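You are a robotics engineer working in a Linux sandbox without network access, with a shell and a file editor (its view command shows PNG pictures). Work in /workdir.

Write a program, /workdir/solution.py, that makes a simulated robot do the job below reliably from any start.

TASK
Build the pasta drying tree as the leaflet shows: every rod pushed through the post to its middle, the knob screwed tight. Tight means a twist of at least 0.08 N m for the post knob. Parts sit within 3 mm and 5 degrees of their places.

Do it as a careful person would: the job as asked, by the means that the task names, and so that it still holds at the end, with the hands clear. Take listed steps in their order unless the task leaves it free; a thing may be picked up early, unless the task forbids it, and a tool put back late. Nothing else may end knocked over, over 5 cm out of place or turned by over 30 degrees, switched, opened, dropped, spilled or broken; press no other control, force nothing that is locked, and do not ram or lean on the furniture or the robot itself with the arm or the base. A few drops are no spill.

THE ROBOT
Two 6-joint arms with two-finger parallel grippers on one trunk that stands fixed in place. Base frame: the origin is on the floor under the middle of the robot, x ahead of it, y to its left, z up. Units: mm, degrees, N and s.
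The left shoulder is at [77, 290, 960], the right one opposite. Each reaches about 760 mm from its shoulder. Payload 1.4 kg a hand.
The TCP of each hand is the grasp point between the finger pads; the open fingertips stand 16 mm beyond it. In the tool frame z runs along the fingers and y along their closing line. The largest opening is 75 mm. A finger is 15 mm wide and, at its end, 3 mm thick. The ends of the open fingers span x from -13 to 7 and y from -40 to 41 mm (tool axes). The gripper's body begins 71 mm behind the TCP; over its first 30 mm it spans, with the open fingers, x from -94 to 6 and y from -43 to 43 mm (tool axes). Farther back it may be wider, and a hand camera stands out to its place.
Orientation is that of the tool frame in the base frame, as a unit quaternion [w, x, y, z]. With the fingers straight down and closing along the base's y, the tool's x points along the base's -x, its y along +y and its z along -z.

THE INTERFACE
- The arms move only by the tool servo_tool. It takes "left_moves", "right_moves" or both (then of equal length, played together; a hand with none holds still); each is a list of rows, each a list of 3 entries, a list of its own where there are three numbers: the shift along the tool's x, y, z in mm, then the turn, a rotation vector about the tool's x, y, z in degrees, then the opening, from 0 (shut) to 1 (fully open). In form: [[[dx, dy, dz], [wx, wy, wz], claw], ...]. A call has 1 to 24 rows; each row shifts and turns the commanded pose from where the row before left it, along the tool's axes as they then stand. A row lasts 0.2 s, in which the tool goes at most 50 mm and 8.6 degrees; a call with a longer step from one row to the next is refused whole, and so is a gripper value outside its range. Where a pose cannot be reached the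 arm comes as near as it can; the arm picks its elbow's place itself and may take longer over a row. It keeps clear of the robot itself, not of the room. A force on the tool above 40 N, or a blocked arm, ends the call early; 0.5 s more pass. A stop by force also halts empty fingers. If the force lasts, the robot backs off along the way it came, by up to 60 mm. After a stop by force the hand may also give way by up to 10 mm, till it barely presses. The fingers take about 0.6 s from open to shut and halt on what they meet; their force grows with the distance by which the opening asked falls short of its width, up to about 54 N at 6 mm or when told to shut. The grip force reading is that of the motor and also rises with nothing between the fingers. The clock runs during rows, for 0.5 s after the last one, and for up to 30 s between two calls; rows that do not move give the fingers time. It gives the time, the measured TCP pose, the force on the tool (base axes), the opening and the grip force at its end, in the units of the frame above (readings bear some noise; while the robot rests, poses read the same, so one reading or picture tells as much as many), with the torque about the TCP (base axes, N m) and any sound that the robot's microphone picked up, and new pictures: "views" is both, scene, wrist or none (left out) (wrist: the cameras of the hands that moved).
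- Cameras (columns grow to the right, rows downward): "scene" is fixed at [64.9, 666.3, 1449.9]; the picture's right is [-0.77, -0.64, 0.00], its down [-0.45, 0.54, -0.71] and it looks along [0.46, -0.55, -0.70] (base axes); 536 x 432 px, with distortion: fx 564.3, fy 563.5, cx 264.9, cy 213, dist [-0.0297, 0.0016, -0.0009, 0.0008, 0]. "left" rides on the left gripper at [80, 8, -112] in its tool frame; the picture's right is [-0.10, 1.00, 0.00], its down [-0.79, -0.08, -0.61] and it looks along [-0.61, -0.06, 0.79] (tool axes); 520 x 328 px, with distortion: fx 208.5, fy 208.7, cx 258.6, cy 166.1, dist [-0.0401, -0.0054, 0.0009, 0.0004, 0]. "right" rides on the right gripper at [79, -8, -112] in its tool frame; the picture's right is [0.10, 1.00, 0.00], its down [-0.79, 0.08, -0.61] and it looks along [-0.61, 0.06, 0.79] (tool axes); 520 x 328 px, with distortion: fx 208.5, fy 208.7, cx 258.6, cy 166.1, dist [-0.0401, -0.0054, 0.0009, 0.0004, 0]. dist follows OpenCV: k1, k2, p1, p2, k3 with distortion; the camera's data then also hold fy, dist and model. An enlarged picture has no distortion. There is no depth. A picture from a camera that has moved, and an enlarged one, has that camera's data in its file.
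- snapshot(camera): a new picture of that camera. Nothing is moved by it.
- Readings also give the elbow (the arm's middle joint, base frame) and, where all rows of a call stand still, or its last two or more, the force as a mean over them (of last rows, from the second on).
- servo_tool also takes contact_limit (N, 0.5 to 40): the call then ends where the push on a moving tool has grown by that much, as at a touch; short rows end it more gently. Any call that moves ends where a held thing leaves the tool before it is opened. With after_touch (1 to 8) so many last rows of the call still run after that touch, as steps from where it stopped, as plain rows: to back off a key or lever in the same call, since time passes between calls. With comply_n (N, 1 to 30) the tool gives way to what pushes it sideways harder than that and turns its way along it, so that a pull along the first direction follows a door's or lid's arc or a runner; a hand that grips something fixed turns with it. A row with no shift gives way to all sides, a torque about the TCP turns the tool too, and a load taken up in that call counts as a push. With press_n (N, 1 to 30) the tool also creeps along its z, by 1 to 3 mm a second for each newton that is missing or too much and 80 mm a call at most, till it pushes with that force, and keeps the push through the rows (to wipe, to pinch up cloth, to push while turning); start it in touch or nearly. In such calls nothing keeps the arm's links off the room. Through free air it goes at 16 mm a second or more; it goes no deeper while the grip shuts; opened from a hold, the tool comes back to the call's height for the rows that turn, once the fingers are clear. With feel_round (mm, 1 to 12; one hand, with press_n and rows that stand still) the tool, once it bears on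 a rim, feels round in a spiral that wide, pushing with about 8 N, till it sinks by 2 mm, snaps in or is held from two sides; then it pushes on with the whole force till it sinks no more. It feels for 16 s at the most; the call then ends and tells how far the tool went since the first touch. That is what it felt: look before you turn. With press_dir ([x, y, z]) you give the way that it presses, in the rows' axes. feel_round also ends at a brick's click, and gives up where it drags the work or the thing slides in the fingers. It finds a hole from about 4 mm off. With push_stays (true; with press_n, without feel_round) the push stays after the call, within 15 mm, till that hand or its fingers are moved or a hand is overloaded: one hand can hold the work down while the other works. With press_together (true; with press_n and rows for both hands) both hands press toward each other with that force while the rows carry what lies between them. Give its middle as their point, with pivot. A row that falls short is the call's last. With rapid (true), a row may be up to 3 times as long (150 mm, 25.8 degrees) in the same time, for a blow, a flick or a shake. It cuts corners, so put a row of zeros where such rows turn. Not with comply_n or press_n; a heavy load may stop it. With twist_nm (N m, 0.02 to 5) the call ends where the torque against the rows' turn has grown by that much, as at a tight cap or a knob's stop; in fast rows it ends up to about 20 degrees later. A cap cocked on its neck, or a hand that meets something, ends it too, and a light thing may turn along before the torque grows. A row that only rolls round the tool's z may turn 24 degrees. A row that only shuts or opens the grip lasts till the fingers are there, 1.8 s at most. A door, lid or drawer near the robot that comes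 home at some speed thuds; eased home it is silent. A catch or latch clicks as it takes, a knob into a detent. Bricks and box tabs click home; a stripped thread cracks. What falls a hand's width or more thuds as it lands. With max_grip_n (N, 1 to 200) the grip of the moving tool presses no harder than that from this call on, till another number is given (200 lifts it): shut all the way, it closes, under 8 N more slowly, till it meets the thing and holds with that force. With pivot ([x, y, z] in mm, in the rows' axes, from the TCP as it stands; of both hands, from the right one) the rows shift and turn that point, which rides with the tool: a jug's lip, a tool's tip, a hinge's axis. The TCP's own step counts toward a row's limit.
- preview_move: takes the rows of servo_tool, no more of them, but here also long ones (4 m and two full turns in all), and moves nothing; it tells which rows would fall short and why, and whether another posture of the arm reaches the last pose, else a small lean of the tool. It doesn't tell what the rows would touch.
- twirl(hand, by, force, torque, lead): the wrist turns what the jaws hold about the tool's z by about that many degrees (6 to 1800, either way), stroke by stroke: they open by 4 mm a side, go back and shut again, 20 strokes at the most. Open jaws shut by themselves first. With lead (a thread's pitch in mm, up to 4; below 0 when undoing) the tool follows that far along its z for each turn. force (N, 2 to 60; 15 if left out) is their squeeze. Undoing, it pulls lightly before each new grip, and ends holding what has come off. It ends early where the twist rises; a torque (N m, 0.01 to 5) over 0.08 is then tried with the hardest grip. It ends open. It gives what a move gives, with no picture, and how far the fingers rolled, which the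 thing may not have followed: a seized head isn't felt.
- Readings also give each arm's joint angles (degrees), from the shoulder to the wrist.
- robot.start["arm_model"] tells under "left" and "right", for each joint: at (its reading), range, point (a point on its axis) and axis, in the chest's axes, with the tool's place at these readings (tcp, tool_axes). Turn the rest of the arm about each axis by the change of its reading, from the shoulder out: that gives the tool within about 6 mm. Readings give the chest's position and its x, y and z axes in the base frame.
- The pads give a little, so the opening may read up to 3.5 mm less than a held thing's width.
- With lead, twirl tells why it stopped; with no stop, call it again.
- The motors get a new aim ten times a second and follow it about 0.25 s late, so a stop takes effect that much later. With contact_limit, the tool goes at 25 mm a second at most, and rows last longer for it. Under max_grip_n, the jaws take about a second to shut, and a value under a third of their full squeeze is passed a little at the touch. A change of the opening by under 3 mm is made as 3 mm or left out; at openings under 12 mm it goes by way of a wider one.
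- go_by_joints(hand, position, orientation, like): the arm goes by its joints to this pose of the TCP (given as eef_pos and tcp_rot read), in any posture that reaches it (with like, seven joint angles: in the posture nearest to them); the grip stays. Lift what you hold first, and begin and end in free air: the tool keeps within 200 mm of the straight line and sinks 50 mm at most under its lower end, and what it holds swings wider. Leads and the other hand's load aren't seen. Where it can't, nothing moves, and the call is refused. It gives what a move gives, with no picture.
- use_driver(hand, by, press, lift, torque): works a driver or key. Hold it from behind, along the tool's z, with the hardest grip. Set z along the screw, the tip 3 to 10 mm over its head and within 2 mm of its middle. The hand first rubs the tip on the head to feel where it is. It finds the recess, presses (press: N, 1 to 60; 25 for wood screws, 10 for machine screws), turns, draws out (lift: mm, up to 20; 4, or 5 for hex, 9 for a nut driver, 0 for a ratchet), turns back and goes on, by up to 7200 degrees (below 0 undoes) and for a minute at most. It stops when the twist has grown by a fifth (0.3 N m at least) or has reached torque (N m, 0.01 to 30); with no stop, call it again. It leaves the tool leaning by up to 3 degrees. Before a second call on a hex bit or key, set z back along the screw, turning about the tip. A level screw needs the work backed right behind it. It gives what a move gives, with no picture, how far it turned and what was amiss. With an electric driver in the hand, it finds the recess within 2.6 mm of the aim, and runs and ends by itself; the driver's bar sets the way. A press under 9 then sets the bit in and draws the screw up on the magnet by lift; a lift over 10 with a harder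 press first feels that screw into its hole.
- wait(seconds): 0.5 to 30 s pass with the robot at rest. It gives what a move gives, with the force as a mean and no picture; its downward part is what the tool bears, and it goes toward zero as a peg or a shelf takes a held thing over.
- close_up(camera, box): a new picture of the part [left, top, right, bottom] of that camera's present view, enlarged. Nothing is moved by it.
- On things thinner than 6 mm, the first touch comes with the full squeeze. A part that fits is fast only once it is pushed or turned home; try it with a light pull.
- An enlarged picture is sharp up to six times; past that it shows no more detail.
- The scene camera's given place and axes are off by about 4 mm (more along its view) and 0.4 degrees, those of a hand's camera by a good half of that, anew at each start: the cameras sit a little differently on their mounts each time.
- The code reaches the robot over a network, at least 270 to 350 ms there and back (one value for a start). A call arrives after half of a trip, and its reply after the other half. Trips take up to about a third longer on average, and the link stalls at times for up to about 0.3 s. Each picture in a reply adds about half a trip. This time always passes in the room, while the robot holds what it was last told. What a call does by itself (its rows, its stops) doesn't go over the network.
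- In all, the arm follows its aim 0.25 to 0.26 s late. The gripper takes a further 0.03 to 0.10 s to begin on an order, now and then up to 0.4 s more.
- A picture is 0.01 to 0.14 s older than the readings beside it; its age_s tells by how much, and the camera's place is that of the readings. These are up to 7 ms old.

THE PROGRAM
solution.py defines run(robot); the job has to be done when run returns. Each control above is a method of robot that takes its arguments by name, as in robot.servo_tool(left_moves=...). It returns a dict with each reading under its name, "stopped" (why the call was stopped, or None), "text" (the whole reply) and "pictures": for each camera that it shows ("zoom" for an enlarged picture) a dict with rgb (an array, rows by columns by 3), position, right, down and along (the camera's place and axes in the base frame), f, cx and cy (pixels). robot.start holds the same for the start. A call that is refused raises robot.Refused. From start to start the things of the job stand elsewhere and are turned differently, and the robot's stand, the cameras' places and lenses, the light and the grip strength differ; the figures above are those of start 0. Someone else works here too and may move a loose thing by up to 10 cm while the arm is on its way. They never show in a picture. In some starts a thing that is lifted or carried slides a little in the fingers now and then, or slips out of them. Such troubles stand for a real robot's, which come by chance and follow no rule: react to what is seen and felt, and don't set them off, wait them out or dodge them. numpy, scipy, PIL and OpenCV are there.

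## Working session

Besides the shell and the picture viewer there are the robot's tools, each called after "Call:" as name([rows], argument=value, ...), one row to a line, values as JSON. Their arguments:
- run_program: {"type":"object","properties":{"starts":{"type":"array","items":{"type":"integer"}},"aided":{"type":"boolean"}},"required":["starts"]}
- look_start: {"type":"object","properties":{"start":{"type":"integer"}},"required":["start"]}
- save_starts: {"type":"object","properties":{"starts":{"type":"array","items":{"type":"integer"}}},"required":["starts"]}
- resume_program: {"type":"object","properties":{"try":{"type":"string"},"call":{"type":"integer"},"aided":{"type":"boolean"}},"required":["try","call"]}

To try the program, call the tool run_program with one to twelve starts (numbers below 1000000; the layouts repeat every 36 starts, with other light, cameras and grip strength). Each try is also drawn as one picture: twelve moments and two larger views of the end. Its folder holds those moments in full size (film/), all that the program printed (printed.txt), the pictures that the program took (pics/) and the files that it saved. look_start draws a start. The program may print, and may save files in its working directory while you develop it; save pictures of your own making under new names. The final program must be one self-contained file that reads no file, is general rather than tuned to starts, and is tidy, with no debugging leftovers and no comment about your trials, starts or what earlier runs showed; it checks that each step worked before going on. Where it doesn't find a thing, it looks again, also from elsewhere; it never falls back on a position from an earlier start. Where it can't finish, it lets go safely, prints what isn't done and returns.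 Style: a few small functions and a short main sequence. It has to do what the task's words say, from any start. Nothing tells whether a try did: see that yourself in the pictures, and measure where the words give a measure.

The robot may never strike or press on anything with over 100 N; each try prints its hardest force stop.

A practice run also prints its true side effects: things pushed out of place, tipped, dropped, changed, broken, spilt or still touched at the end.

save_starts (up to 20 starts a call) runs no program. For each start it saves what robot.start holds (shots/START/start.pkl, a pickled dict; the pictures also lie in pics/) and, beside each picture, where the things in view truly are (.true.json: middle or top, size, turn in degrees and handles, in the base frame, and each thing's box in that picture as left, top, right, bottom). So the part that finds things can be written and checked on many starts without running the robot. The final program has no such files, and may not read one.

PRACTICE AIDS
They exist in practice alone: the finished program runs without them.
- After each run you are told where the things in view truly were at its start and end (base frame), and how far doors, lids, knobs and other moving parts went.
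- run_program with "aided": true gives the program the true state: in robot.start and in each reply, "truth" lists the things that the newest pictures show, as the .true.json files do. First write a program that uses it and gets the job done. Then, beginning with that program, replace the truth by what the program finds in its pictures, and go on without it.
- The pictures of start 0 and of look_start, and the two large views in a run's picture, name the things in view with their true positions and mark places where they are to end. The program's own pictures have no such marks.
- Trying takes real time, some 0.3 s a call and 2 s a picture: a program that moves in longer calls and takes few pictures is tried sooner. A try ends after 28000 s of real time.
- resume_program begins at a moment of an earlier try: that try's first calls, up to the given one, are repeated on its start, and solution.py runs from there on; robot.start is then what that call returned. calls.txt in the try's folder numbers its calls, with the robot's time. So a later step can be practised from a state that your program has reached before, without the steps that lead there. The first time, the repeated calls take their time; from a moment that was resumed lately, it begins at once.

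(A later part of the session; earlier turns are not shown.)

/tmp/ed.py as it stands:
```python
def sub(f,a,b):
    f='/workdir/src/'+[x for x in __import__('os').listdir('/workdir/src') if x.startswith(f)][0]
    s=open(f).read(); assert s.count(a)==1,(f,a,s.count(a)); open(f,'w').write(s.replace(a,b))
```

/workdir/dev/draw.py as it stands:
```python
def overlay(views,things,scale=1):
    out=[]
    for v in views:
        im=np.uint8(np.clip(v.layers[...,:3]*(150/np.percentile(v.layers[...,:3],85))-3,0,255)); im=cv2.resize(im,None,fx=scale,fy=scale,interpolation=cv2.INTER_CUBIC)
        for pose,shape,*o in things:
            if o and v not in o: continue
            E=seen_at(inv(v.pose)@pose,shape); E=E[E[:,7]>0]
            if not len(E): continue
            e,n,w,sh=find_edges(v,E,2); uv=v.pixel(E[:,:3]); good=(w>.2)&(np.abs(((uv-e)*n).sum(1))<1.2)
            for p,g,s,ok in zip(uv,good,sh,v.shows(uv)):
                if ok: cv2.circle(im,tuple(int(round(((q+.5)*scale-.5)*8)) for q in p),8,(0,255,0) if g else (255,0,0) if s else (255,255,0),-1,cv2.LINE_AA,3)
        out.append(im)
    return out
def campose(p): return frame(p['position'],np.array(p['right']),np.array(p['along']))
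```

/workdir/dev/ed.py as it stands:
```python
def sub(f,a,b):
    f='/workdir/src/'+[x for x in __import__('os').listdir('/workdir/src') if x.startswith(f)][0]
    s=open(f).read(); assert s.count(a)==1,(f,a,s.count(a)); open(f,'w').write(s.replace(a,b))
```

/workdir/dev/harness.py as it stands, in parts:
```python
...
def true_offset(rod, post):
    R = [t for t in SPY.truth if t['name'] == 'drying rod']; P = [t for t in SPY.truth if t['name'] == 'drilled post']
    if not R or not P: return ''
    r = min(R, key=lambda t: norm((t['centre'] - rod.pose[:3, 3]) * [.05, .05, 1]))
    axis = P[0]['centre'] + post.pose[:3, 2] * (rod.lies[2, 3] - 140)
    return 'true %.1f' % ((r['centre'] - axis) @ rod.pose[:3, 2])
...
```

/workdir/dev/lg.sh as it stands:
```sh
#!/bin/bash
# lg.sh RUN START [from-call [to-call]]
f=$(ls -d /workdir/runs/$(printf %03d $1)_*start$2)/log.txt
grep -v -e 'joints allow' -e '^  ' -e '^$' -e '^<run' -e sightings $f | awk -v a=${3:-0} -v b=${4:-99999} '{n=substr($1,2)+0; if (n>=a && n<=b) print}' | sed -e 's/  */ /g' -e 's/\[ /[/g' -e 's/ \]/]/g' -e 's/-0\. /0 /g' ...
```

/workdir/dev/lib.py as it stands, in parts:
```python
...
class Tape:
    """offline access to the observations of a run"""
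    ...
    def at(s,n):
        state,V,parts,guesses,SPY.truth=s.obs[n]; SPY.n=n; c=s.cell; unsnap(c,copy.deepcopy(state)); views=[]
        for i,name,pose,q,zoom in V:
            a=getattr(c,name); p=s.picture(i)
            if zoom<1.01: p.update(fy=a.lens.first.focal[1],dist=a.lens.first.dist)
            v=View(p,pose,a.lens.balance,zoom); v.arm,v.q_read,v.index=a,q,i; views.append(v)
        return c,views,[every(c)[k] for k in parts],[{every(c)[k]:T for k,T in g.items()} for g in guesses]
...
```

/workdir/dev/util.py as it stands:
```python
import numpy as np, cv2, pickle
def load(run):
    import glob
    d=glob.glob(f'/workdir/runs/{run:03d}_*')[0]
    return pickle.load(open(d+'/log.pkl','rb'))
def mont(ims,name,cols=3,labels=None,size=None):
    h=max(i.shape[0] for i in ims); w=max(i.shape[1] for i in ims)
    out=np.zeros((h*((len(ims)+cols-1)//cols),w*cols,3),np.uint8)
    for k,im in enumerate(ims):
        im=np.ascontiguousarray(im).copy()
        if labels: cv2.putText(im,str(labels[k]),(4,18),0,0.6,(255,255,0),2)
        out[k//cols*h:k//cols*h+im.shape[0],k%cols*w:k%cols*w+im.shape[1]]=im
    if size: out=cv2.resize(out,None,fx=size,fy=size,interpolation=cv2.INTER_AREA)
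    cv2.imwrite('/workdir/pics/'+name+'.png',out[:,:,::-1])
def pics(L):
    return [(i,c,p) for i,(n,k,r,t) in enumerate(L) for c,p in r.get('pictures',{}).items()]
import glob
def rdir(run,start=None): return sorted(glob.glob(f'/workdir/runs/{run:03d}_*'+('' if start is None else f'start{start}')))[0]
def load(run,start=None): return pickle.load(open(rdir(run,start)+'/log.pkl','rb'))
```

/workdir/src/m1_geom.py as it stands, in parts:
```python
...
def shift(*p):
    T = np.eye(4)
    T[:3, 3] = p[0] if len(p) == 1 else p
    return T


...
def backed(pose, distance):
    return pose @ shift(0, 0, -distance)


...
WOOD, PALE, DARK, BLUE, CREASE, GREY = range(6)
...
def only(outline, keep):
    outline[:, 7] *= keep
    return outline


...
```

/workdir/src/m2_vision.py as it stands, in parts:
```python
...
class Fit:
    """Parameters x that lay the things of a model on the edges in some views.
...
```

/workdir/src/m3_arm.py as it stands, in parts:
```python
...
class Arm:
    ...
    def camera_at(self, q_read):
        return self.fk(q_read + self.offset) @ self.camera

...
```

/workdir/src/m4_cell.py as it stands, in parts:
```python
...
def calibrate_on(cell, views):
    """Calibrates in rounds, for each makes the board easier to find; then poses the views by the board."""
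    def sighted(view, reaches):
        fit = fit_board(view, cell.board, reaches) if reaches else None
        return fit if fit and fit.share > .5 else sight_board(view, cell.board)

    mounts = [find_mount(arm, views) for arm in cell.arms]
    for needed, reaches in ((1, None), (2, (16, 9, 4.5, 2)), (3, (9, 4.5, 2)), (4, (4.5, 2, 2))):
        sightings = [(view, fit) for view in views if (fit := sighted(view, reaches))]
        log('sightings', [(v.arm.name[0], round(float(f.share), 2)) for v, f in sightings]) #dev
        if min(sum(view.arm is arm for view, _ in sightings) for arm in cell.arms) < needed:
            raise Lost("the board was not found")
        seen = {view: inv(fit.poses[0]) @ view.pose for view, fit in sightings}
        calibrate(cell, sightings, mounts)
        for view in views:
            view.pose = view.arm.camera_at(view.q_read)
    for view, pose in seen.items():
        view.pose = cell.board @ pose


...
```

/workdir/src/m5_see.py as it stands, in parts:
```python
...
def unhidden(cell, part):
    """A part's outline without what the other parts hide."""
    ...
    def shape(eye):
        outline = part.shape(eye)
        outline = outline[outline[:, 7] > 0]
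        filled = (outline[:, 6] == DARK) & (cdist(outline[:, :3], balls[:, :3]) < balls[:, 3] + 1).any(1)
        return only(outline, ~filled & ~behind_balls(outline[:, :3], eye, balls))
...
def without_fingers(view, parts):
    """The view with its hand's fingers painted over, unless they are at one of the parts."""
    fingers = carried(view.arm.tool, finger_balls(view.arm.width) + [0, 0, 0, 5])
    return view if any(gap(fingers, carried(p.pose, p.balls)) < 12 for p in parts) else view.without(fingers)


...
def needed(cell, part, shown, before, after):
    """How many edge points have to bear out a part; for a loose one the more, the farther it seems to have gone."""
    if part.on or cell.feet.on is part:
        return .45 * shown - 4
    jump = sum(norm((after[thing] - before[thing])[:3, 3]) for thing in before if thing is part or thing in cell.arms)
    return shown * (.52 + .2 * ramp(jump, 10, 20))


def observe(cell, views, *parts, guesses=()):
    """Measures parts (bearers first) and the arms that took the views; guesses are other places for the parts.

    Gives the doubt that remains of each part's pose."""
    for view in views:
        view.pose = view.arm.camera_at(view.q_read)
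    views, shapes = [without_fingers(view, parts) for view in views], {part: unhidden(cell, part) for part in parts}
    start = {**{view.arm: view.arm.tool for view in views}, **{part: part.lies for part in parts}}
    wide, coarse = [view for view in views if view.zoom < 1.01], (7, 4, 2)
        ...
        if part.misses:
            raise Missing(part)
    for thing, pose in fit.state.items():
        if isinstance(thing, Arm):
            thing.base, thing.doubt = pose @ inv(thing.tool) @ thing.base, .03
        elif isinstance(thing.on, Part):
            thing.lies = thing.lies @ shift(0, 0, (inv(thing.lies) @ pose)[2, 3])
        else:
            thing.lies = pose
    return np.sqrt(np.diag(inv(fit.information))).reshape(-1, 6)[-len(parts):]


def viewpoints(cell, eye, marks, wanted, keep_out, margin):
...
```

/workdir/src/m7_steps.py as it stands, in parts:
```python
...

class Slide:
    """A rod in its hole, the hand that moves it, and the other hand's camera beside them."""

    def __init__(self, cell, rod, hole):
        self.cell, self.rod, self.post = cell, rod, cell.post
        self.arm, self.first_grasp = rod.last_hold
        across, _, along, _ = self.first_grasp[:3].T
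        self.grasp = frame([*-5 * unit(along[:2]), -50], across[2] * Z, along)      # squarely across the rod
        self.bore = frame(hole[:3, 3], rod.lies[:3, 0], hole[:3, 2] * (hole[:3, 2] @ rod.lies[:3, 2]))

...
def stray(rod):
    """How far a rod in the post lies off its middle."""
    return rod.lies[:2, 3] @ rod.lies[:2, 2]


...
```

```bash
cd /workdir; cat > /tmp/p.py <<'E'
exec(open('/workdir/dev/ed.py').read())
sub('m5','''        outline = outline[outline[:, 7] > 0]
''','''        outline = outline[outline[:, 7] >= outline[:, 7].max() / 2]
''')
E
python3 /tmp/p.py; bash dev/lg.sh 51 157 228 330 | grep -v "by readings" | cut -c1-230; python3 -c "
import cv2,numpy as np
a=[cv2.imread('runs/051_start157/o%04d_obs.jpg'%n) for n in (250,284,305)]
cv2.imwrite('/tmp/v.jpg',np.vstack(a))"
```

```text
[232] obs right [-0.2 0.8 -0.1 -0.1 0 -0.1] rod [-0.1 -0.8 0 0 0 -0.3] 99/99 [68]
[232] rod true [473 -208 765] y0 t0 err [1 -1 0]
[234] obs right [-0.1 0 0 0 0 0] rod [-0.5 -0.3 0 0 0 -0.2] 137/141 [94]
[234] rod true [473 -208 765] y0 t0 err [1 -1 0]
[236] fingers right 0 9.1
[238] obs right [0 0 0 0 0 0] rod [-0.2 0.4 -0.3 0.1 0.3 0.2] 90/93 [56]
[238] rod true [472 -207 816] y0 t0 err [1 -1 0]
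[250] obs right [0.6 2.1 0.5 0.5 0.1 -0.6] left [-0.5 0.8 -0.8 -0.3 0.3 -0.2] post [0.6 -0.9 0 0 0 0.4] rod [-3.2 0 -3.9 -0.1 10.1 -0.1] 135/164 17/58 127/182 6/108 [89, 92, 90, 90, 72, 81, 74, 89, 92, 119, 96, 67, 92, 76, 97, 6]
[250] TROUBLE the rod is not where it was fit_rod:2089 thread_rod:1986 see:1722 observe:2469 observe:1357
[258] TROUBLE cannot convert float NaN to integer recover:2348 see_swung:1644 observe:2469 observe:1341 fit_state:1311 __init__:463 linearise:487 find_edges:422
[261] choose [(27, 0)]
[261] fetch rod right 17.0 [-4.5 0.4 84.4 155.6 0.2 90]
[271] TROUBLE cannot convert float NaN to integer fit_rod:2089 thread_rod:1986 see:1722 observe:2469 observe:1348 fit_state:1311 __init__:463 linearise:487 find_edges:422
[274] choose [(27, 0)]
[274] fetch rod right 17.0 [-4.5 0.4 84.4 155.6 0.2 90]
[284] obs right [0.3 2.2 0.5 0.4 0 -0.6] left [1.3 0.2 -1.2 -0.3 0.7 -0.4] post [0.8 -0.1 0 0 0 0.7] rod [11.7 0.2 19.8 -0.1 0.5 0] 136/169 15/102 191/233 51/161 [121, 119, 123, 121, 124, 121, 125, 121, 126, 127, 124, 126, 126, 11
[284] TROUBLE the rod is not where it was fit_rod:2089 thread_rod:1986 see:1722 observe:2469 observe:1357
[292] TROUBLE cannot convert float NaN to integer recover:2348 see_swung:1644 observe:2469 observe:1341 fit_state:1311 __init__:463 linearise:487 find_edges:422
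[295] choose [(27, 0)]
[295] fetch rod right 17.0 [-4.5 0.4 84.4 155.6 0.2 90]
[305] obs right [0.5 2 1.3 0.4 0.1 -0.5] left [0.2 1.7 -1.2 0 0 0.1] post [1.1 -0.5 0 0 0 0.3] rod [-0.1 0 -4.8 -0.1 0 -0.1] 127/159 11/74 17/20 0/89 [50, 47, 47, 51, 53, 51, 4, 53, 50, 50, 51, 38, 51, 45, 50, 58]
[305] TROUBLE the rod is not where it was fit_rod:2089 thread_rod:1986 see:1722 observe:2469 observe:1357
[308] choose [(27, 0)]
[308] fetch rod right 17.0 [-4.5 0.4 84.4 155.6 0.2 90]
[316] fingers right 28 28.5
[318] obs right [-1.1 -3.2 -0.2 0.3 -0.1 0.2] rod [-0.9 3.2 0 0 0 3.5] 71/74 [48]
[318] rod true [474 -201 762] y4 t2 err [3 -4 3]
[318] fetch rod right 20.2 [-6.1 0 83.5 155.9 0 90]
[326] obs right [-0.5 -0.9 -0.9 0.1 0 0] rod [-0.1 0.9 0 0 0 -0.1] 90/94 [61]
[326] rod true [474 -201 762] y4 t2 err [3 -3 3]
[328] obs right [-0.1 0 -0.1 0 0 0] rod [-0.5 0 0 0 0 0.1] 134/141 [91]
[328] rod true [474 -201 762] y4 t2 err [2 -3 3]
```

View /tmp/v.jpg

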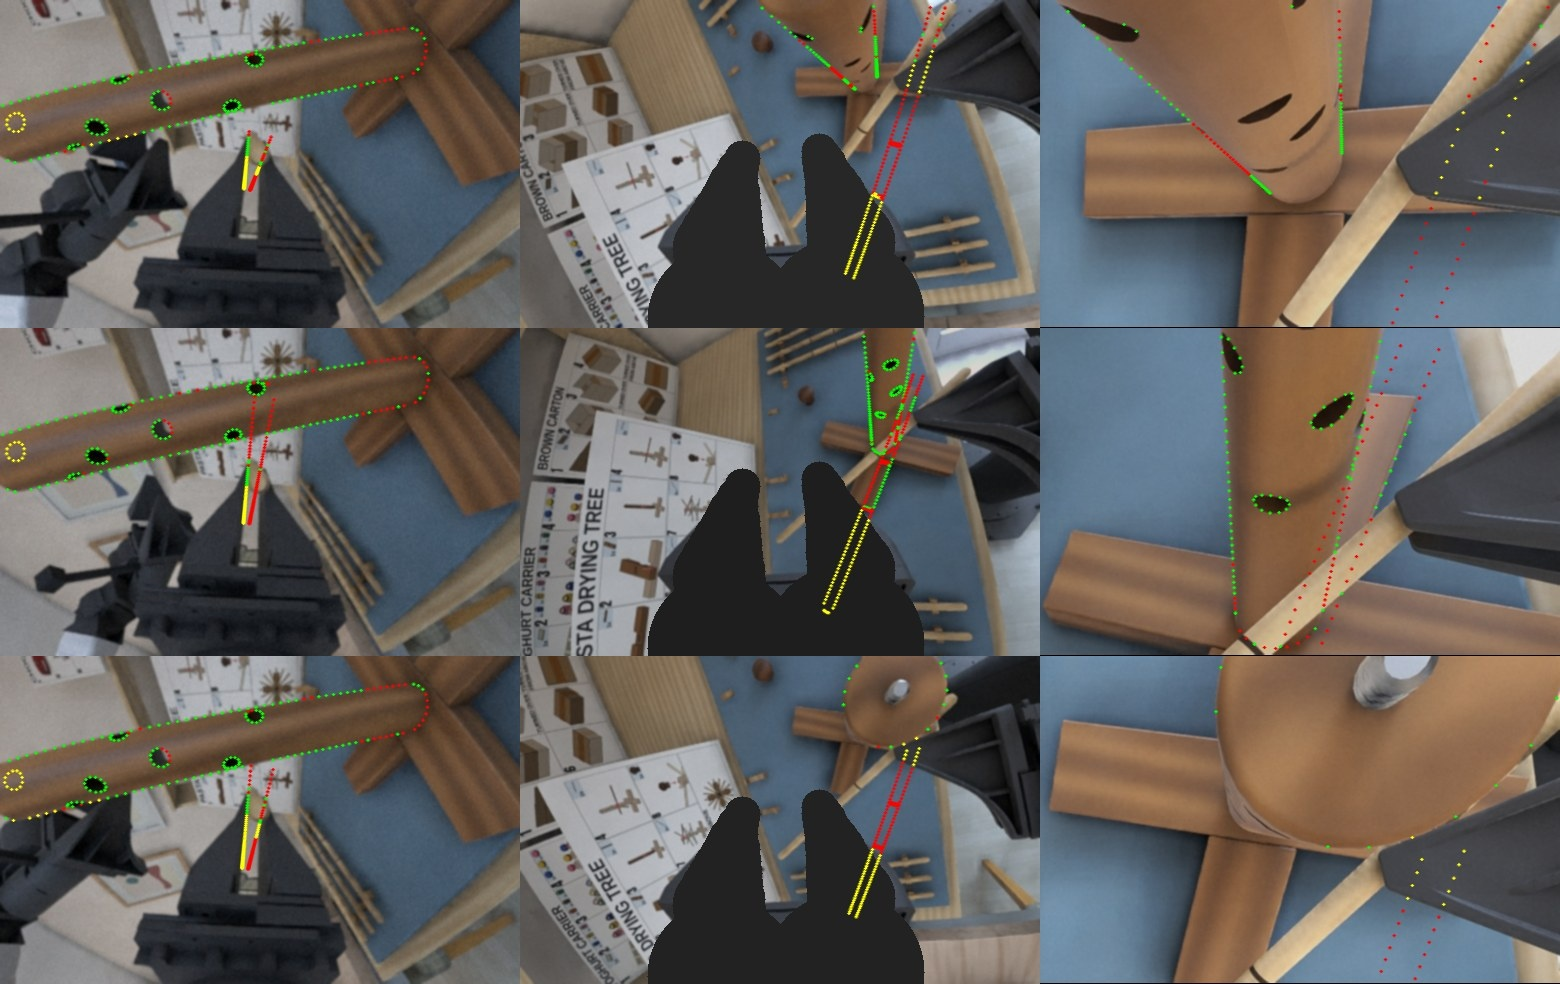

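```bash
cd /workdir; bash dev/lg.sh 51 157 1150 2060 | grep -E "STEP|trim|moved|rod at 250|TROUBLE|said|reach_top" | cut -c1-170
```

```text
[1216] === STEP 13 centre the rods
[1228] rod at 250 stray 0.5 +- 0.77 true 44.3
[1242] rod at 250 stray 2.2 +- 2.85 true 44.3
[1256] rod at 250 stray 6.1 +- 0.97 true 44.3
[1256] trim 250 2.2 right 22.3 [400.8 -119.2 1026 -96.4 88.1 15]
[1278] moved [-0.3 0 -1.3]
[1292] rod at 250 stray 4.6 +- 0.78 true 44.3
[1304] rod at 250 stray 6.6 +- 2.97 true 44.3
[1318] rod at 250 stray 5.2 +- 0.47 true 44.3
[1318] trim 250 5.2 right 22.3 [400.7 -116.7 1026 -96.4 88.1 15]
[1338] moved [-0.1 0.2 -3.8]
[1352] rod at 250 stray -0.6 +- 0.86 true 44.3
[1364] rod at 250 stray -7.4 +- 0.73 true 44.3
[1376] rod at 250 stray 17.5 +- 0.43 true 44.3
[1376] === STEP 14 screw the knob on
[1425] reach_top left -5 -75 13.0
[1761] === STEP 15 centre the rods again
[1773] rod at 250 stray -1.4 +- 0.43 true 45.4
[1785] rod at 250 stray -6.3 +- 0.86 true 45.4
[1799] rod at 250 stray -6.4 +- 0.20 true 45.4
[1799] trim 250 -6.3 right 22.3 [397.5 -128.4 1026 -95.3 89.2 14.2]
[1819] moved [0 -1.5 6.5]
[1833] rod at 250 stray -6.2 +- 0.43 true 45.4
[1846] rod at 250 stray 6.7 +- 0.62 true 45.4
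[1859] rod at 250 stray 8.6 +- 0.36 true 45.4
[1859] trim 250 6.7 right 22.3 [400.4 -116.1 1026 -95.9 88.6 14.6]
[1881] moved [-0.6 0.4 -6.4]
[1895] rod at 250 stray 9.8 +- 0.58 true 45.4
[1907] rod at 250 stray 11.0 +- 2.97 true 45.4
[1921] rod at 250 stray 14.7 +- 0.38 true 45.4
[1921] trim 250 11.0 right 22.3 [401.2 -110.9 1026 -96.1 88.5 14.7]
[1939] moved [1.4 -0.4 -9.3]
[1953] rod at 250 stray 5.0 +- 0.68 true 45.4
[1965] rod at 250 stray 5.0 +- 1.19 true 45.4
[1965] trim 250 5.0 right 22.3 [396.4 -116.6 1026 -94.4 90.1 13.7]
[1983] moved [-1 -0.8 -4.2]
[1985] TROUBLE the rods do not stay at their middles true_rods:2180
[2000] rod at 250 stray 11.0 +- 0.65 true 45.4
[2012] rod at 250 stray 45.5 +- 2.87 true 45.4
[2024] rod at 250 stray 45.6 +- 0.15 true 45.4
[2024] trim 250 45.5 right 24.8 [403.4 -76.4 1026 -84.5 94.9 48.8]
[2032] TROUBLE cannot convert float NaN to integer true_rods:2179 trim_rod:2159 observe:2469 observe:1341 fit_state:1311 __init__:463 linearise:487 find_edges:422
[2047] rod at 250 stray 45.8 +- 0.30 true 45.4
[2059] rod at 250 stray 45.1 +- 0.79 true 45.4
[2059] trim 250 45.4 right 25.2 [401 -76.6 1026 -83 95.9 47.9]
```

```bash
cd /workdir; bash dev/lg.sh 51 157 960 1220 | grep -E "STEP|offset|joint|bound|TROUBLE|said|reach_top|fingers|fetch" | cut -c1-170 | tail -50; ls runs/051_start157 | grep -E "o(10[5-9]|11|12[0-5])" | tr '\n' ' '
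```

```text
[1039] fingers left 28 27.7
[1042] offset -168.7 +- 0.36 lean -0.0 true -116.5
[1046] offset -169.1 +- 0.38 lean -0.0 true -116.5
[1048] fingers left 0 9.1
[1052] offset -135.2 +- 0.78 lean 0.8 true -91.5
[1056] offset -94.7 +- 0.64 lean 0.8 true -50.3
[1060] offset -58.7 +- 0.46 lean 1.2 true -13.2
[1064] offset -20.6 +- 0.76 lean 1.7 true 27.3
[1068] offset -4.8 +- 0.75 lean 1.5 true 41.0
[1072] offset 3.1 +- 0.36 lean 0.5 true 49.2
[1073] fingers left 28 28.1
[1076] offset 3.5 +- 0.29 lean 0.0 true 55.3
[1080] offset 3.5 +- 0.27 lean 0.0 true 55.3
[1084] fingers left 0 9.1
[1088] offset 3.7 +- 0.37 lean -0.1 true 59.6
[1092] offset 0.9 +- 0.35 lean -0.2 true 57.9
[1093] fingers left 28 28.1
[1096] offset 0.8 +- 0.25 lean 0.0 true 52.5
[1097] === STEP 12 fit rod 8
[1097] fetch rod left 19.7 [-6.1 0 83.5 155.9 0 90]
[1112] fingers left 0 9.1
[1124] joint [-48.1 -2 62.4 2.5 0.8 0.2] [2.8 -0.4 1.2]
[1131] joint [0.4 0.7 -4.5 2.7 1 0] [3.7 0 0.4]
[1135] joint [-0.6 0.2 6.8 2.6 1.1 -0.1] [2.6 -0.4 0]
[1139] joint [0.2 0.1 43.4 1 0.7 -0.2] [1.9 -0.4 0.4]
[1141] fingers left 28 28.1
[1144] offset -113.0 +- 0.14 lean -0.0 true -112.8
[1148] offset -113.1 +- 0.13 lean -0.0 true -112.8
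[1152] fingers left 0 9.5
[1156] offset -84.6 +- 0.67 lean 2.2 true -90.9
[1160] offset -61.0 +- 0.53 lean 4.6 true -57.5
[1160] bound
[1162] fingers left 28 27.4
[1165] offset -60.5 +- 0.14 lean 0.0 true -59.4
[1169] offset -60.5 +- 0.14 lean -0.0 true -59.4
[1173] fingers left 0 9.1
[1177] offset -31.2 +- 0.89 lean 2.1 true -41.4
[1181] offset -17.1 +- 0.56 lean 3.5 true -20.1
[1185] offset -5.9 +- 0.57 lean 3.5 true -6.6
[1189] offset 5.9 +- 0.55 lean 1.9 true -3.6
[1190] fingers left 28 27.7
[1193] offset 4.6 +- 0.11 lean 0.0 true 6.1
[1197] offset 4.5 +- 0.10 lean 0.0 true 5.0
[1199] fingers left 0 9.5
[1203] offset 3.4 +- 0.56 lean 0.0 true 8.7
[1207] offset 1.2 +- 0.51 lean -0.0 true 3.8
[1211] offset -0.7 +- 0.48 lean 0.0 true -0.0
[1212] fingers left 28 28.5
[1215] offset -0.8 +- 0.09 lean 0.0 true -0.0
[1216] === STEP 13 centre the rods
o1052_obs.jpg o1056_obs.jpg o1060_obs.jpg o1064_obs.jpg o1068_obs.jpg o1072_obs.jpg o1076_obs.jpg o1080_obs.jpg o1088_obs.jpg o1092_obs.jpg o1096_obs.jpg o1107_obs.jpg o1109_obs.jpg o1114_obs.jpg o1124_obs.jpg o1131_obs.jpg o1135_obs.jpg o1139_obs.jpg o1144_obs.jpg o1148_obs.jpg o1156_obs.jpg o1160_obs.jpg o1165_obs.jpg o1169_obs.jpg o1177_obs.jpg o1181_obs.jpg o1185_obs.jpg o1189_obs.jpg o1193_obs.jpg o1197_obs.jpg o1203_obs.jpg o1207_obs.jpg o1211_obs.jpg o1215_obs.jpg o1228_obs.jpg o1242_obs.jpg o1256_obs.jpg 
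```

```bash
cd /workdir; bash dev/lg.sh 51 157 1030 1047 | grep -E "obs|joint" | cut -c1-290; python3 -c "
import cv2,numpy as np
a=[cv2.imread('runs/051_start157/o%04d_obs.jpg'%n) for n in (1042,1096,1228)]
cv2.imwrite('/tmp/v.jpg',np.vstack(a))"; grep -n "^def rod_shape" -A16 src/m1*.py | cut -d- -f2-
```

```text
[1033] obs left [-0.2 -0.3 0.5 0 0 0] right [0 0 0 0 0 0] post [0 0.2 -0.3 0 0 -0.1] rod [0.2 0 -0.5 0 0 0] 24/32 82/130 104/118 124/153 [161, 161, 161, 156, 106]
[1033] joint [0.2 -0.3 8.3 -2.8 1.2 -0.2] [0.4 -1.8 -1]
[1037] obs left [-0.1 0.3 -0.2 0.1 0 -0.1] right [0 0 0 0 0 0] post [0.5 0.2 -0.5 0.4 -0.6 0.4] rod [0.1 -0.2 -0.3 0 0 -0.1] 53/63 63/113 110/135 131/153 [176, 177, 175, 176, 160, 101, 84, 83, 84, 109, 124, 102, 178, 142, 176, 135]
[1037] joint [0 0.4 36.8 -0.5 0.7 0.9] [0.7 -2.4 -0.7]
[1042] obs left [2.3 0.9 -0.3 0 0 0] right [0 0 0 0 0 0] post [0.2 -0.2 0 0 0 1.2] rod [0 0 -49.6 2.5 -0.2 0] 54/59 76/97 113/128 86/104 [185, 189, 190, 158, 169, 165, 165, 185, 186, 155, 143, 139, 135, 132, 130]
[1046] obs left [0.5 0.4 2.1 0 -0.1 0.1] right [0 0 0 0 0 0] post [0.2 0 0 0 0 -0.1] rod [0.1 0.1 -0.5 1.2 -0.3 0] 0/0 61/105 116/155 104/131 [122]
296:def rod_shape(eye, along=70):
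    """A rod along z, about its middle."""
    c, out = circle(max(6, along // 4)), [flanks(ROD_R, 2 - ROD_END, ROD_END - 2, along, eye, PALE)]
    for s in (1, -1):
        tip = ridge(3.2 * c + s * ROD_END * Z, unit(c + s * Z), s * Z, eye, PALE)
        out.append(only(tip, tip[:, 6] == PALE))
    for ring, s in itertools.product((ROD_RING, -ROD_RING), (1, -1)):
        points = ROD_R * c + (ring + s) * Z
        out.append(edges(points, np.cross(c, s * Z), DARK, (unit(eye - points) * c).sum(1) > .45))
    return np.vstack(out)
```

View /tmp/v.jpg

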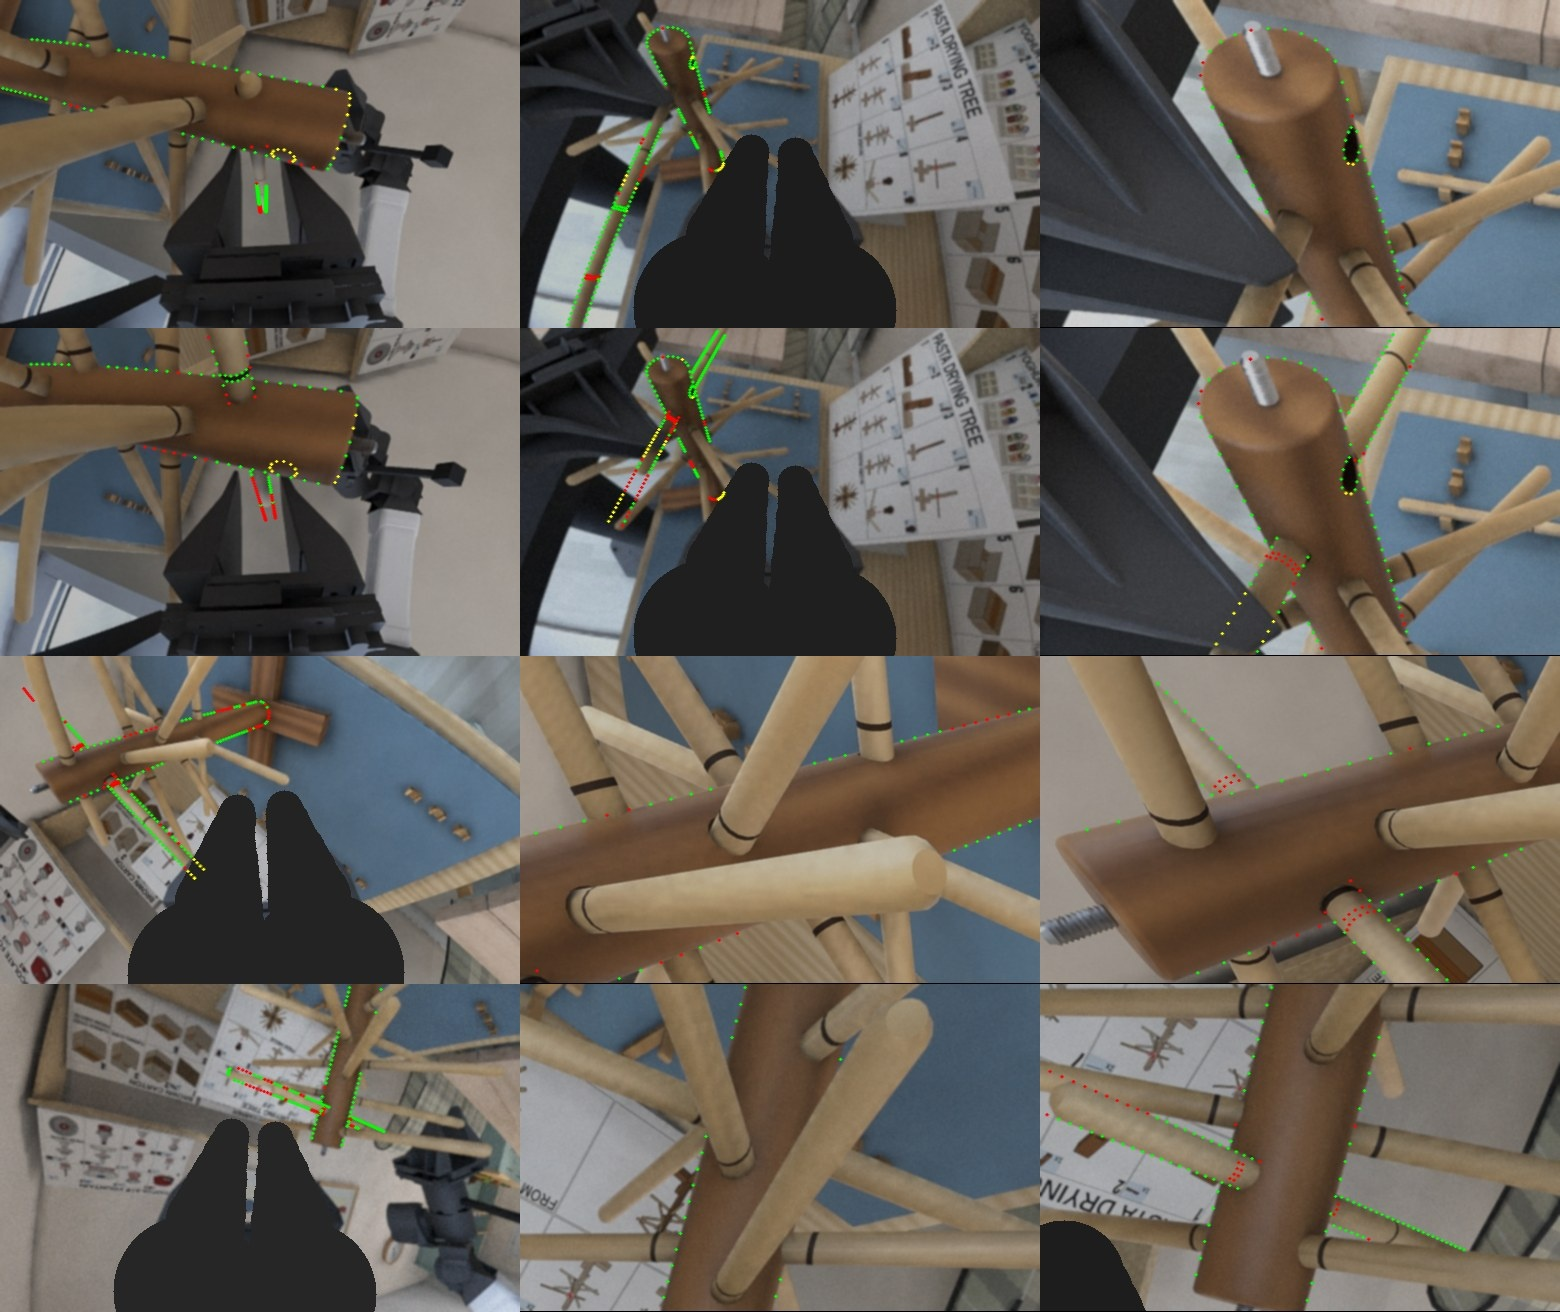

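```bash
cd /workdir; cat > /tmp/p.py <<'E'
exec(open('/workdir/dev/ed.py').read())
sub('m7','''class Slide:
''','''def find_rings(cell, views, rod):
    """Places a rod in the post by its two rings, however far it has slid; tells whether that was needed."""
    def tried(distance):
        rod.lies = backed(before, distance)
        shape = unhidden(cell, rod)

        def rings(eye):
            outline = shape(eye)
            return only(outline, outline[:, 6] == DARK)
        fit = Fit(views, lambda x: [(backed(rod.pose, x[0]), rings)], [4], (4, 2, 1))
        return fit.score - min(abs(distance), 30) / 6, distance + fit.x[0]

    before = rod.lies
    options = list(map(tried, range(-72, 73, 6)))
    find_rings.last = options #dev
    worth, distance = max(options)
    slid = abs(distance) > 2.5 and worth > 0
    rod.lies = backed(before, distance * slid)
    if slid: log('   rings', round(distance, 1), round(worth, 1)) #dev
    return slid


def see_rods(cell, views, *rods):
    """Measures the post and rods that lie in it; gives how doubtful each rod's place along its hole remains."""
    doubts = observe(cell, views, cell.post, *rods)
    if any([find_rings(cell, views, rod) for rod in rods]):
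        doubts = observe(cell, views, cell.post, *rods)
    return doubts[1:, 2]


class Slide:
''')
sub('m5','''            thing.lies = pose
    return''','''            thing.lies = pose
    for view in given:
        view.pose = view.arm.camera_at(view.q_read)
    return''')
sub('m5','''def observe(cell, views, *parts, guesses=()):''','''def observe(cell, given, *parts, guesses=()):''')
sub('m5','''    for view in views:
        view.pose = view.arm.camera_at(view.q_read)
    views, shapes = [without_fingers(view, parts) for view in views],''','''    for view in given:
        view.pose = view.arm.camera_at(view.q_read)
    views, shapes = [without_fingers(view, parts) for view in given],''')
E
python3 /tmp/p.py; cat > /tmp/a.py <<'E'
exec(open('/workdir/dev/lib.py').read())
observe=_observe
def noted(*a): pass
def log(*a): pass
for rs in sys.argv[1:]:
    run,s=map(int,rs.split('_')); t=Tape(run,s); N=[0,0]; marg=[[],[]]; t0=time.time(); bad=[]
    for n in sorted(t.obs):
        state,V,parts,guesses,tr=t.obs[n]
        whole=len(parts)==9 and len(V)==6
        slide=len(parts)==2 and len(V)==3 and parts[0]==2 and 4<=parts[1]<12 and state[1][parts[1]][1]==2 and len(guesses)>10
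        if not(whole or slide): continue
        if whole and N[0]>=8*6 and s!=157: continue
        c,views,P,g=t.at(n)
        try: observe(c,views,*P)
        except Missing as e: bad.append('%d miss'%n); continue
        for rod in P[1:]:
            b=stray(rod); slid=find_rings(c,views,rod); tv=true_offset(rod,c.post)
            if not tv: continue
            tv=float(tv[5:]); N[slide]+=1; a=stray(rod)
            o=find_rings.last; w,d=max(o); marg[slide].append(w-max(x for x,e in o if abs(e-d)>6))
            if slid or abs(a-tv)>2.5: bad.append('%d%s %.0f>%.0f true %.0f (%.0f/%.0f)'%(n,'s' if slide else 'w',b,a,tv,w,marg[slide][-1]))
    print(rs,N,'margins',[np.percentile(m,[0,10,50]).round() for m in marg if m],'%.0fs'%(time.time()-t0),'; '.join(bad[:14]),flush=True)
E
(python3 /tmp/a.py 51_157 49_112 51_145 51_150 51_160 > /tmp/o1 2>&1 &  python3 /tmp/a.py 49_123 49_119 49_122 51_151 51_152 51_162 > /tmp/o2 2>&1; wait); cat /tmp/o1 /tmp/o2 | cut -c1-600
```

```text
51_157 [72, 24] margins [array([ 2., 11., 18.]), array([ 0.,  3., 15.])] 124s 1076s 3>3 true 55 (3/2); 1096s 1>1 true 52 (0/0)
49_112 [40, 40] margins [array([ 5., 13., 19.]), array([0., 2., 9.])] 89s 853s 7>-17 true -17 (5/4); 890s -9>7 true -19 (0/0)
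51_145 [24, 19] margins [array([ 3., 10., 18.]), array([ 4.,  6., 24.])] 68s 524s -122>-117 true -118 (3/6)
51_150 [24, 20] margins [array([ 6., 13., 17.]), array([ 2.,  5., 19.])] 65s 
51_160 [8, 22] margins [array([ 8.,  9., 17.]), array([ 6.,  9., 27.])] 19s 
49_123 [48, 27] margins [array([ 9., 14., 20.]), array([0., 2., 6.])] 121s 1059s -38>-20 true -20 (3/2); 1074s -40>-9 true -9 (2/0); 1108s -31>-14 true -14 (4/4); 1141s -1>-1 true 19 (-0/3)
49_119 [48, 20] margins [array([ 5., 10., 19.]), array([ 5.,  6., 18.])] 80s 382s -116>-113 true -115 (8/5)
49_122 [48, 20] margins [array([ 3., 12., 19.]), array([ 6.,  8., 23.])] 79s 284s -118>-116 true -118 (4/10); 643s -116>-113 true -115 (8/6)
51_151 [48, 21] margins [array([ 5.,  9., 15.]), array([ 7.,  8., 25.])] 78s 1521w 10>1 true 1 (39/26)
51_152 [32, 20] margins [array([ 9., 12., 19.]), array([ 4.,  7., 18.])] 44s 1076w -10>-2 true -1 (29/15)
51_162 [24, 20] margins [array([ 5.,  9., 17.]), array([ 5.,  6., 21.])] 49s 
```

```bash
cd /workdir; cat > /tmp/b.py <<'E'
exec(open('/workdir/dev/lib.py').read())
observe=_observe
def noted(*a): pass
ims=[]
for run,s,n,d in ((51,157,1096,52),(49,123,1141,20),(49,112,890,-10)):
    t=Tape(run,s); c,views,P,g=t.at(n); observe(c,views,*P); rod=P[1]; b=rod.lies
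    find_rings(c,views,rod); print(np.array(find_rings.last).T.round())
    rod.lies=b@shift(0,0,d); print(stray(rod))
    sh=unhidden(c,rod)
    ims.append(np.hstack(overlay(views,[(rod.pose,sh)],1)))
cv2.imwrite('/tmp/v.jpg',np.vstack(ims)[:,:,::-1])
E
python3 /tmp/b.py; grep -n "^def backed" -A2 src/m1*.py
```

```text
[[-12. -13.  -4.   0.  -1.  -5. -10. -11.  -9.  -8.  -8.   0.  -0.  -6.  -6.  -2.  -2.  -6.  -8.  -7. -13. -16. -15.  -9. -11.]
 [-73. -69. -52. -52. -52. -49. -36. -30. -23. -18.  -7.  -1.  -0.   8.  12.  20.  20.  31.  36.  45.  45.  54.  58.  71.  70.]]
52.80695089570794
80:def backed(pose, distance):
81-    return pose @ shift(0, 0, -distance)
82-Traceback (most recent call last):
  File "/tmp/b.py", line 10, in <module>
    ims.append(np.hstack(overlay(views,[(rod.pose,sh)],1)))
               ~~~~~~~~~^^^^^^^^^^^^^^^^^^^^^^^^^^^^^^^^^^
    return _nx.concatenate(arrs, 1, dtype=dtype, casting=casting)
           ~~~~~~~~~~~~~~~^^^^^^^^^^^^^^^^^^^^^^^^^^^^^^^^^^^^^^^
ValueError: all the input array dimensions except for the concatenation axis must match exactly, but along dimension 0, the array at index 0 has size 328 and the array at index 2 has size 327
```

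View /tmp/v.jpg

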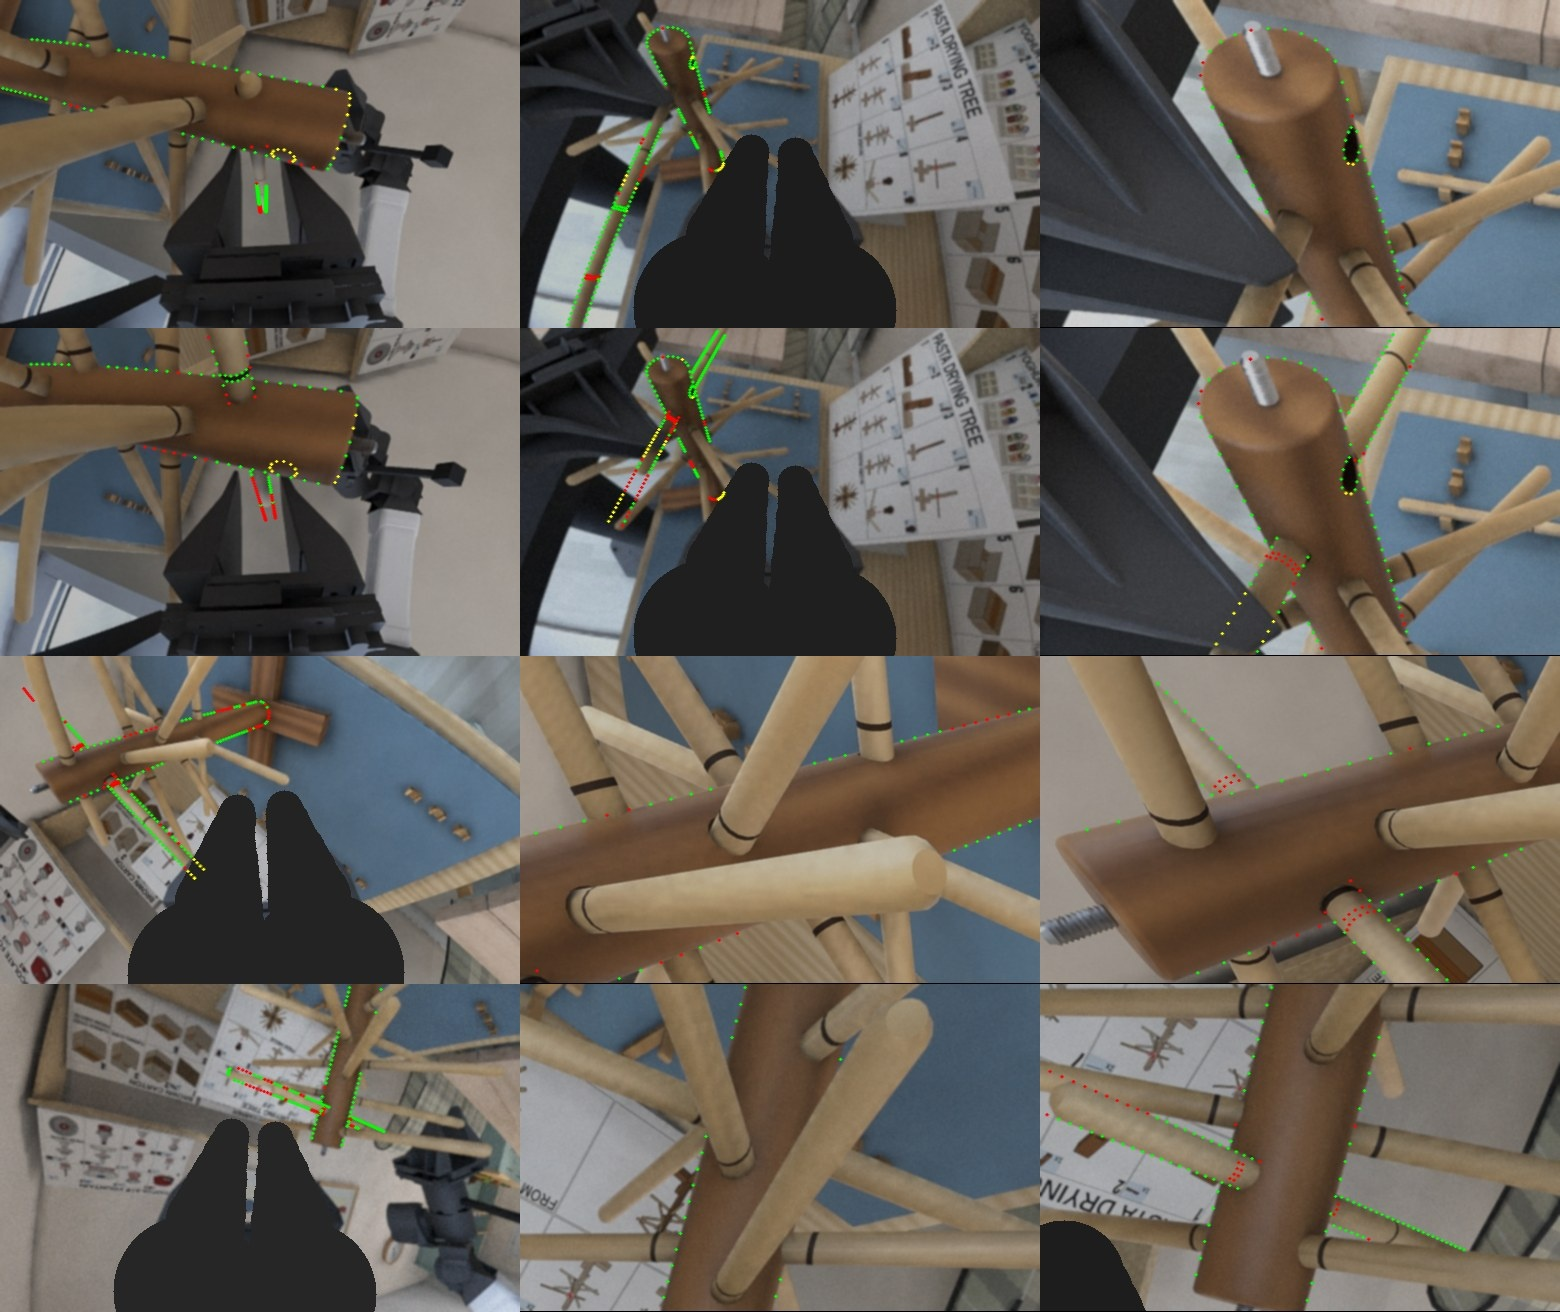

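```bash
cd /workdir; wc -l src/*; grep -n "^def \|^class \|    def " src/m7*
```

```text
   305 src/m1_geom.py
   253 src/m2_vision.py
   243 src/m3_arm.py
   433 src/m4_cell.py
   167 src/m5_see.py
   388 src/m6_hands.py
   632 src/m7_steps.py
  2421 total
9:def choose_site(cell):
11:    def way_to(part, grasps, place):
14:    def ease(site):
34:def lay_lower_foot(cell):
48:def mount_cross_foot(cell):
54:def stand_post(cell):
64:def on_axis(cell, height, azimuth):
68:def top_rods(cell):
72:def see_tree(cell, views, *more, turns=()):
79:def reach_top(cell, height, sweeps, opening):
81:    def merit(arm, azimuth, sweep):
99:def turn_tree(cell, angle):
119:def leaned(pose, way, angle):
125:def yielding(post, upright, way):
132:def pushing(post):
141:def set_upright(arm, post, upright):
147:def rod_goals(bore):
153:def choose_rod(cell, hole):
155:    def urgency(rod):       # the growing tree will overhang the rods near it
175:def watch_hole(cell, arm, grasp, threaded):
184:def thread_rod(cell, hole):
221:def find_rings(cell, views, rod):
223:    def tried(distance):
227:        def rings(eye):
243:def see_rods(cell, views, *rods):
251:class Slide:
254:    def __init__(self, cell, rod, hole):
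262:    def offset(self):
266:    def hanging(self):
271:    def come_back(self):
278:    def see(self, guesses=()):
285:    def stroke(self, upright, held, length):
300:    def push(self):
321:    def centre(self):
330:def fit_rod(cell, hole):
338:def stray(rod):
343:def sight_rods(cell, azimuth):
358:def crept_rods(cell, limit):
373:def end_grasp(cell, rod):
385:def trim_rod(cell, rod):
387:    def serves(angle):
415:def true_rods(cell, limit):
431:def set_knob(cell):
458:class Swing:
461:    def __init__(self, cell):
467:    def go(self, share, press=0):
472:    def mend(self, end):
483:    def grip(self):
495:    def let_go(self):
500:    def leave(self):
505:def knob_gap(cell):
509:def run_knob_down(cell):
522:def tighten_knob(cell):
548:def back_off(cell, arm):
563:def find_tree(cell, views):
576:def recover(cell, trouble):
600:def attempt(cell, step):
616:def withdraw(cell):
626:def run(robot):
```

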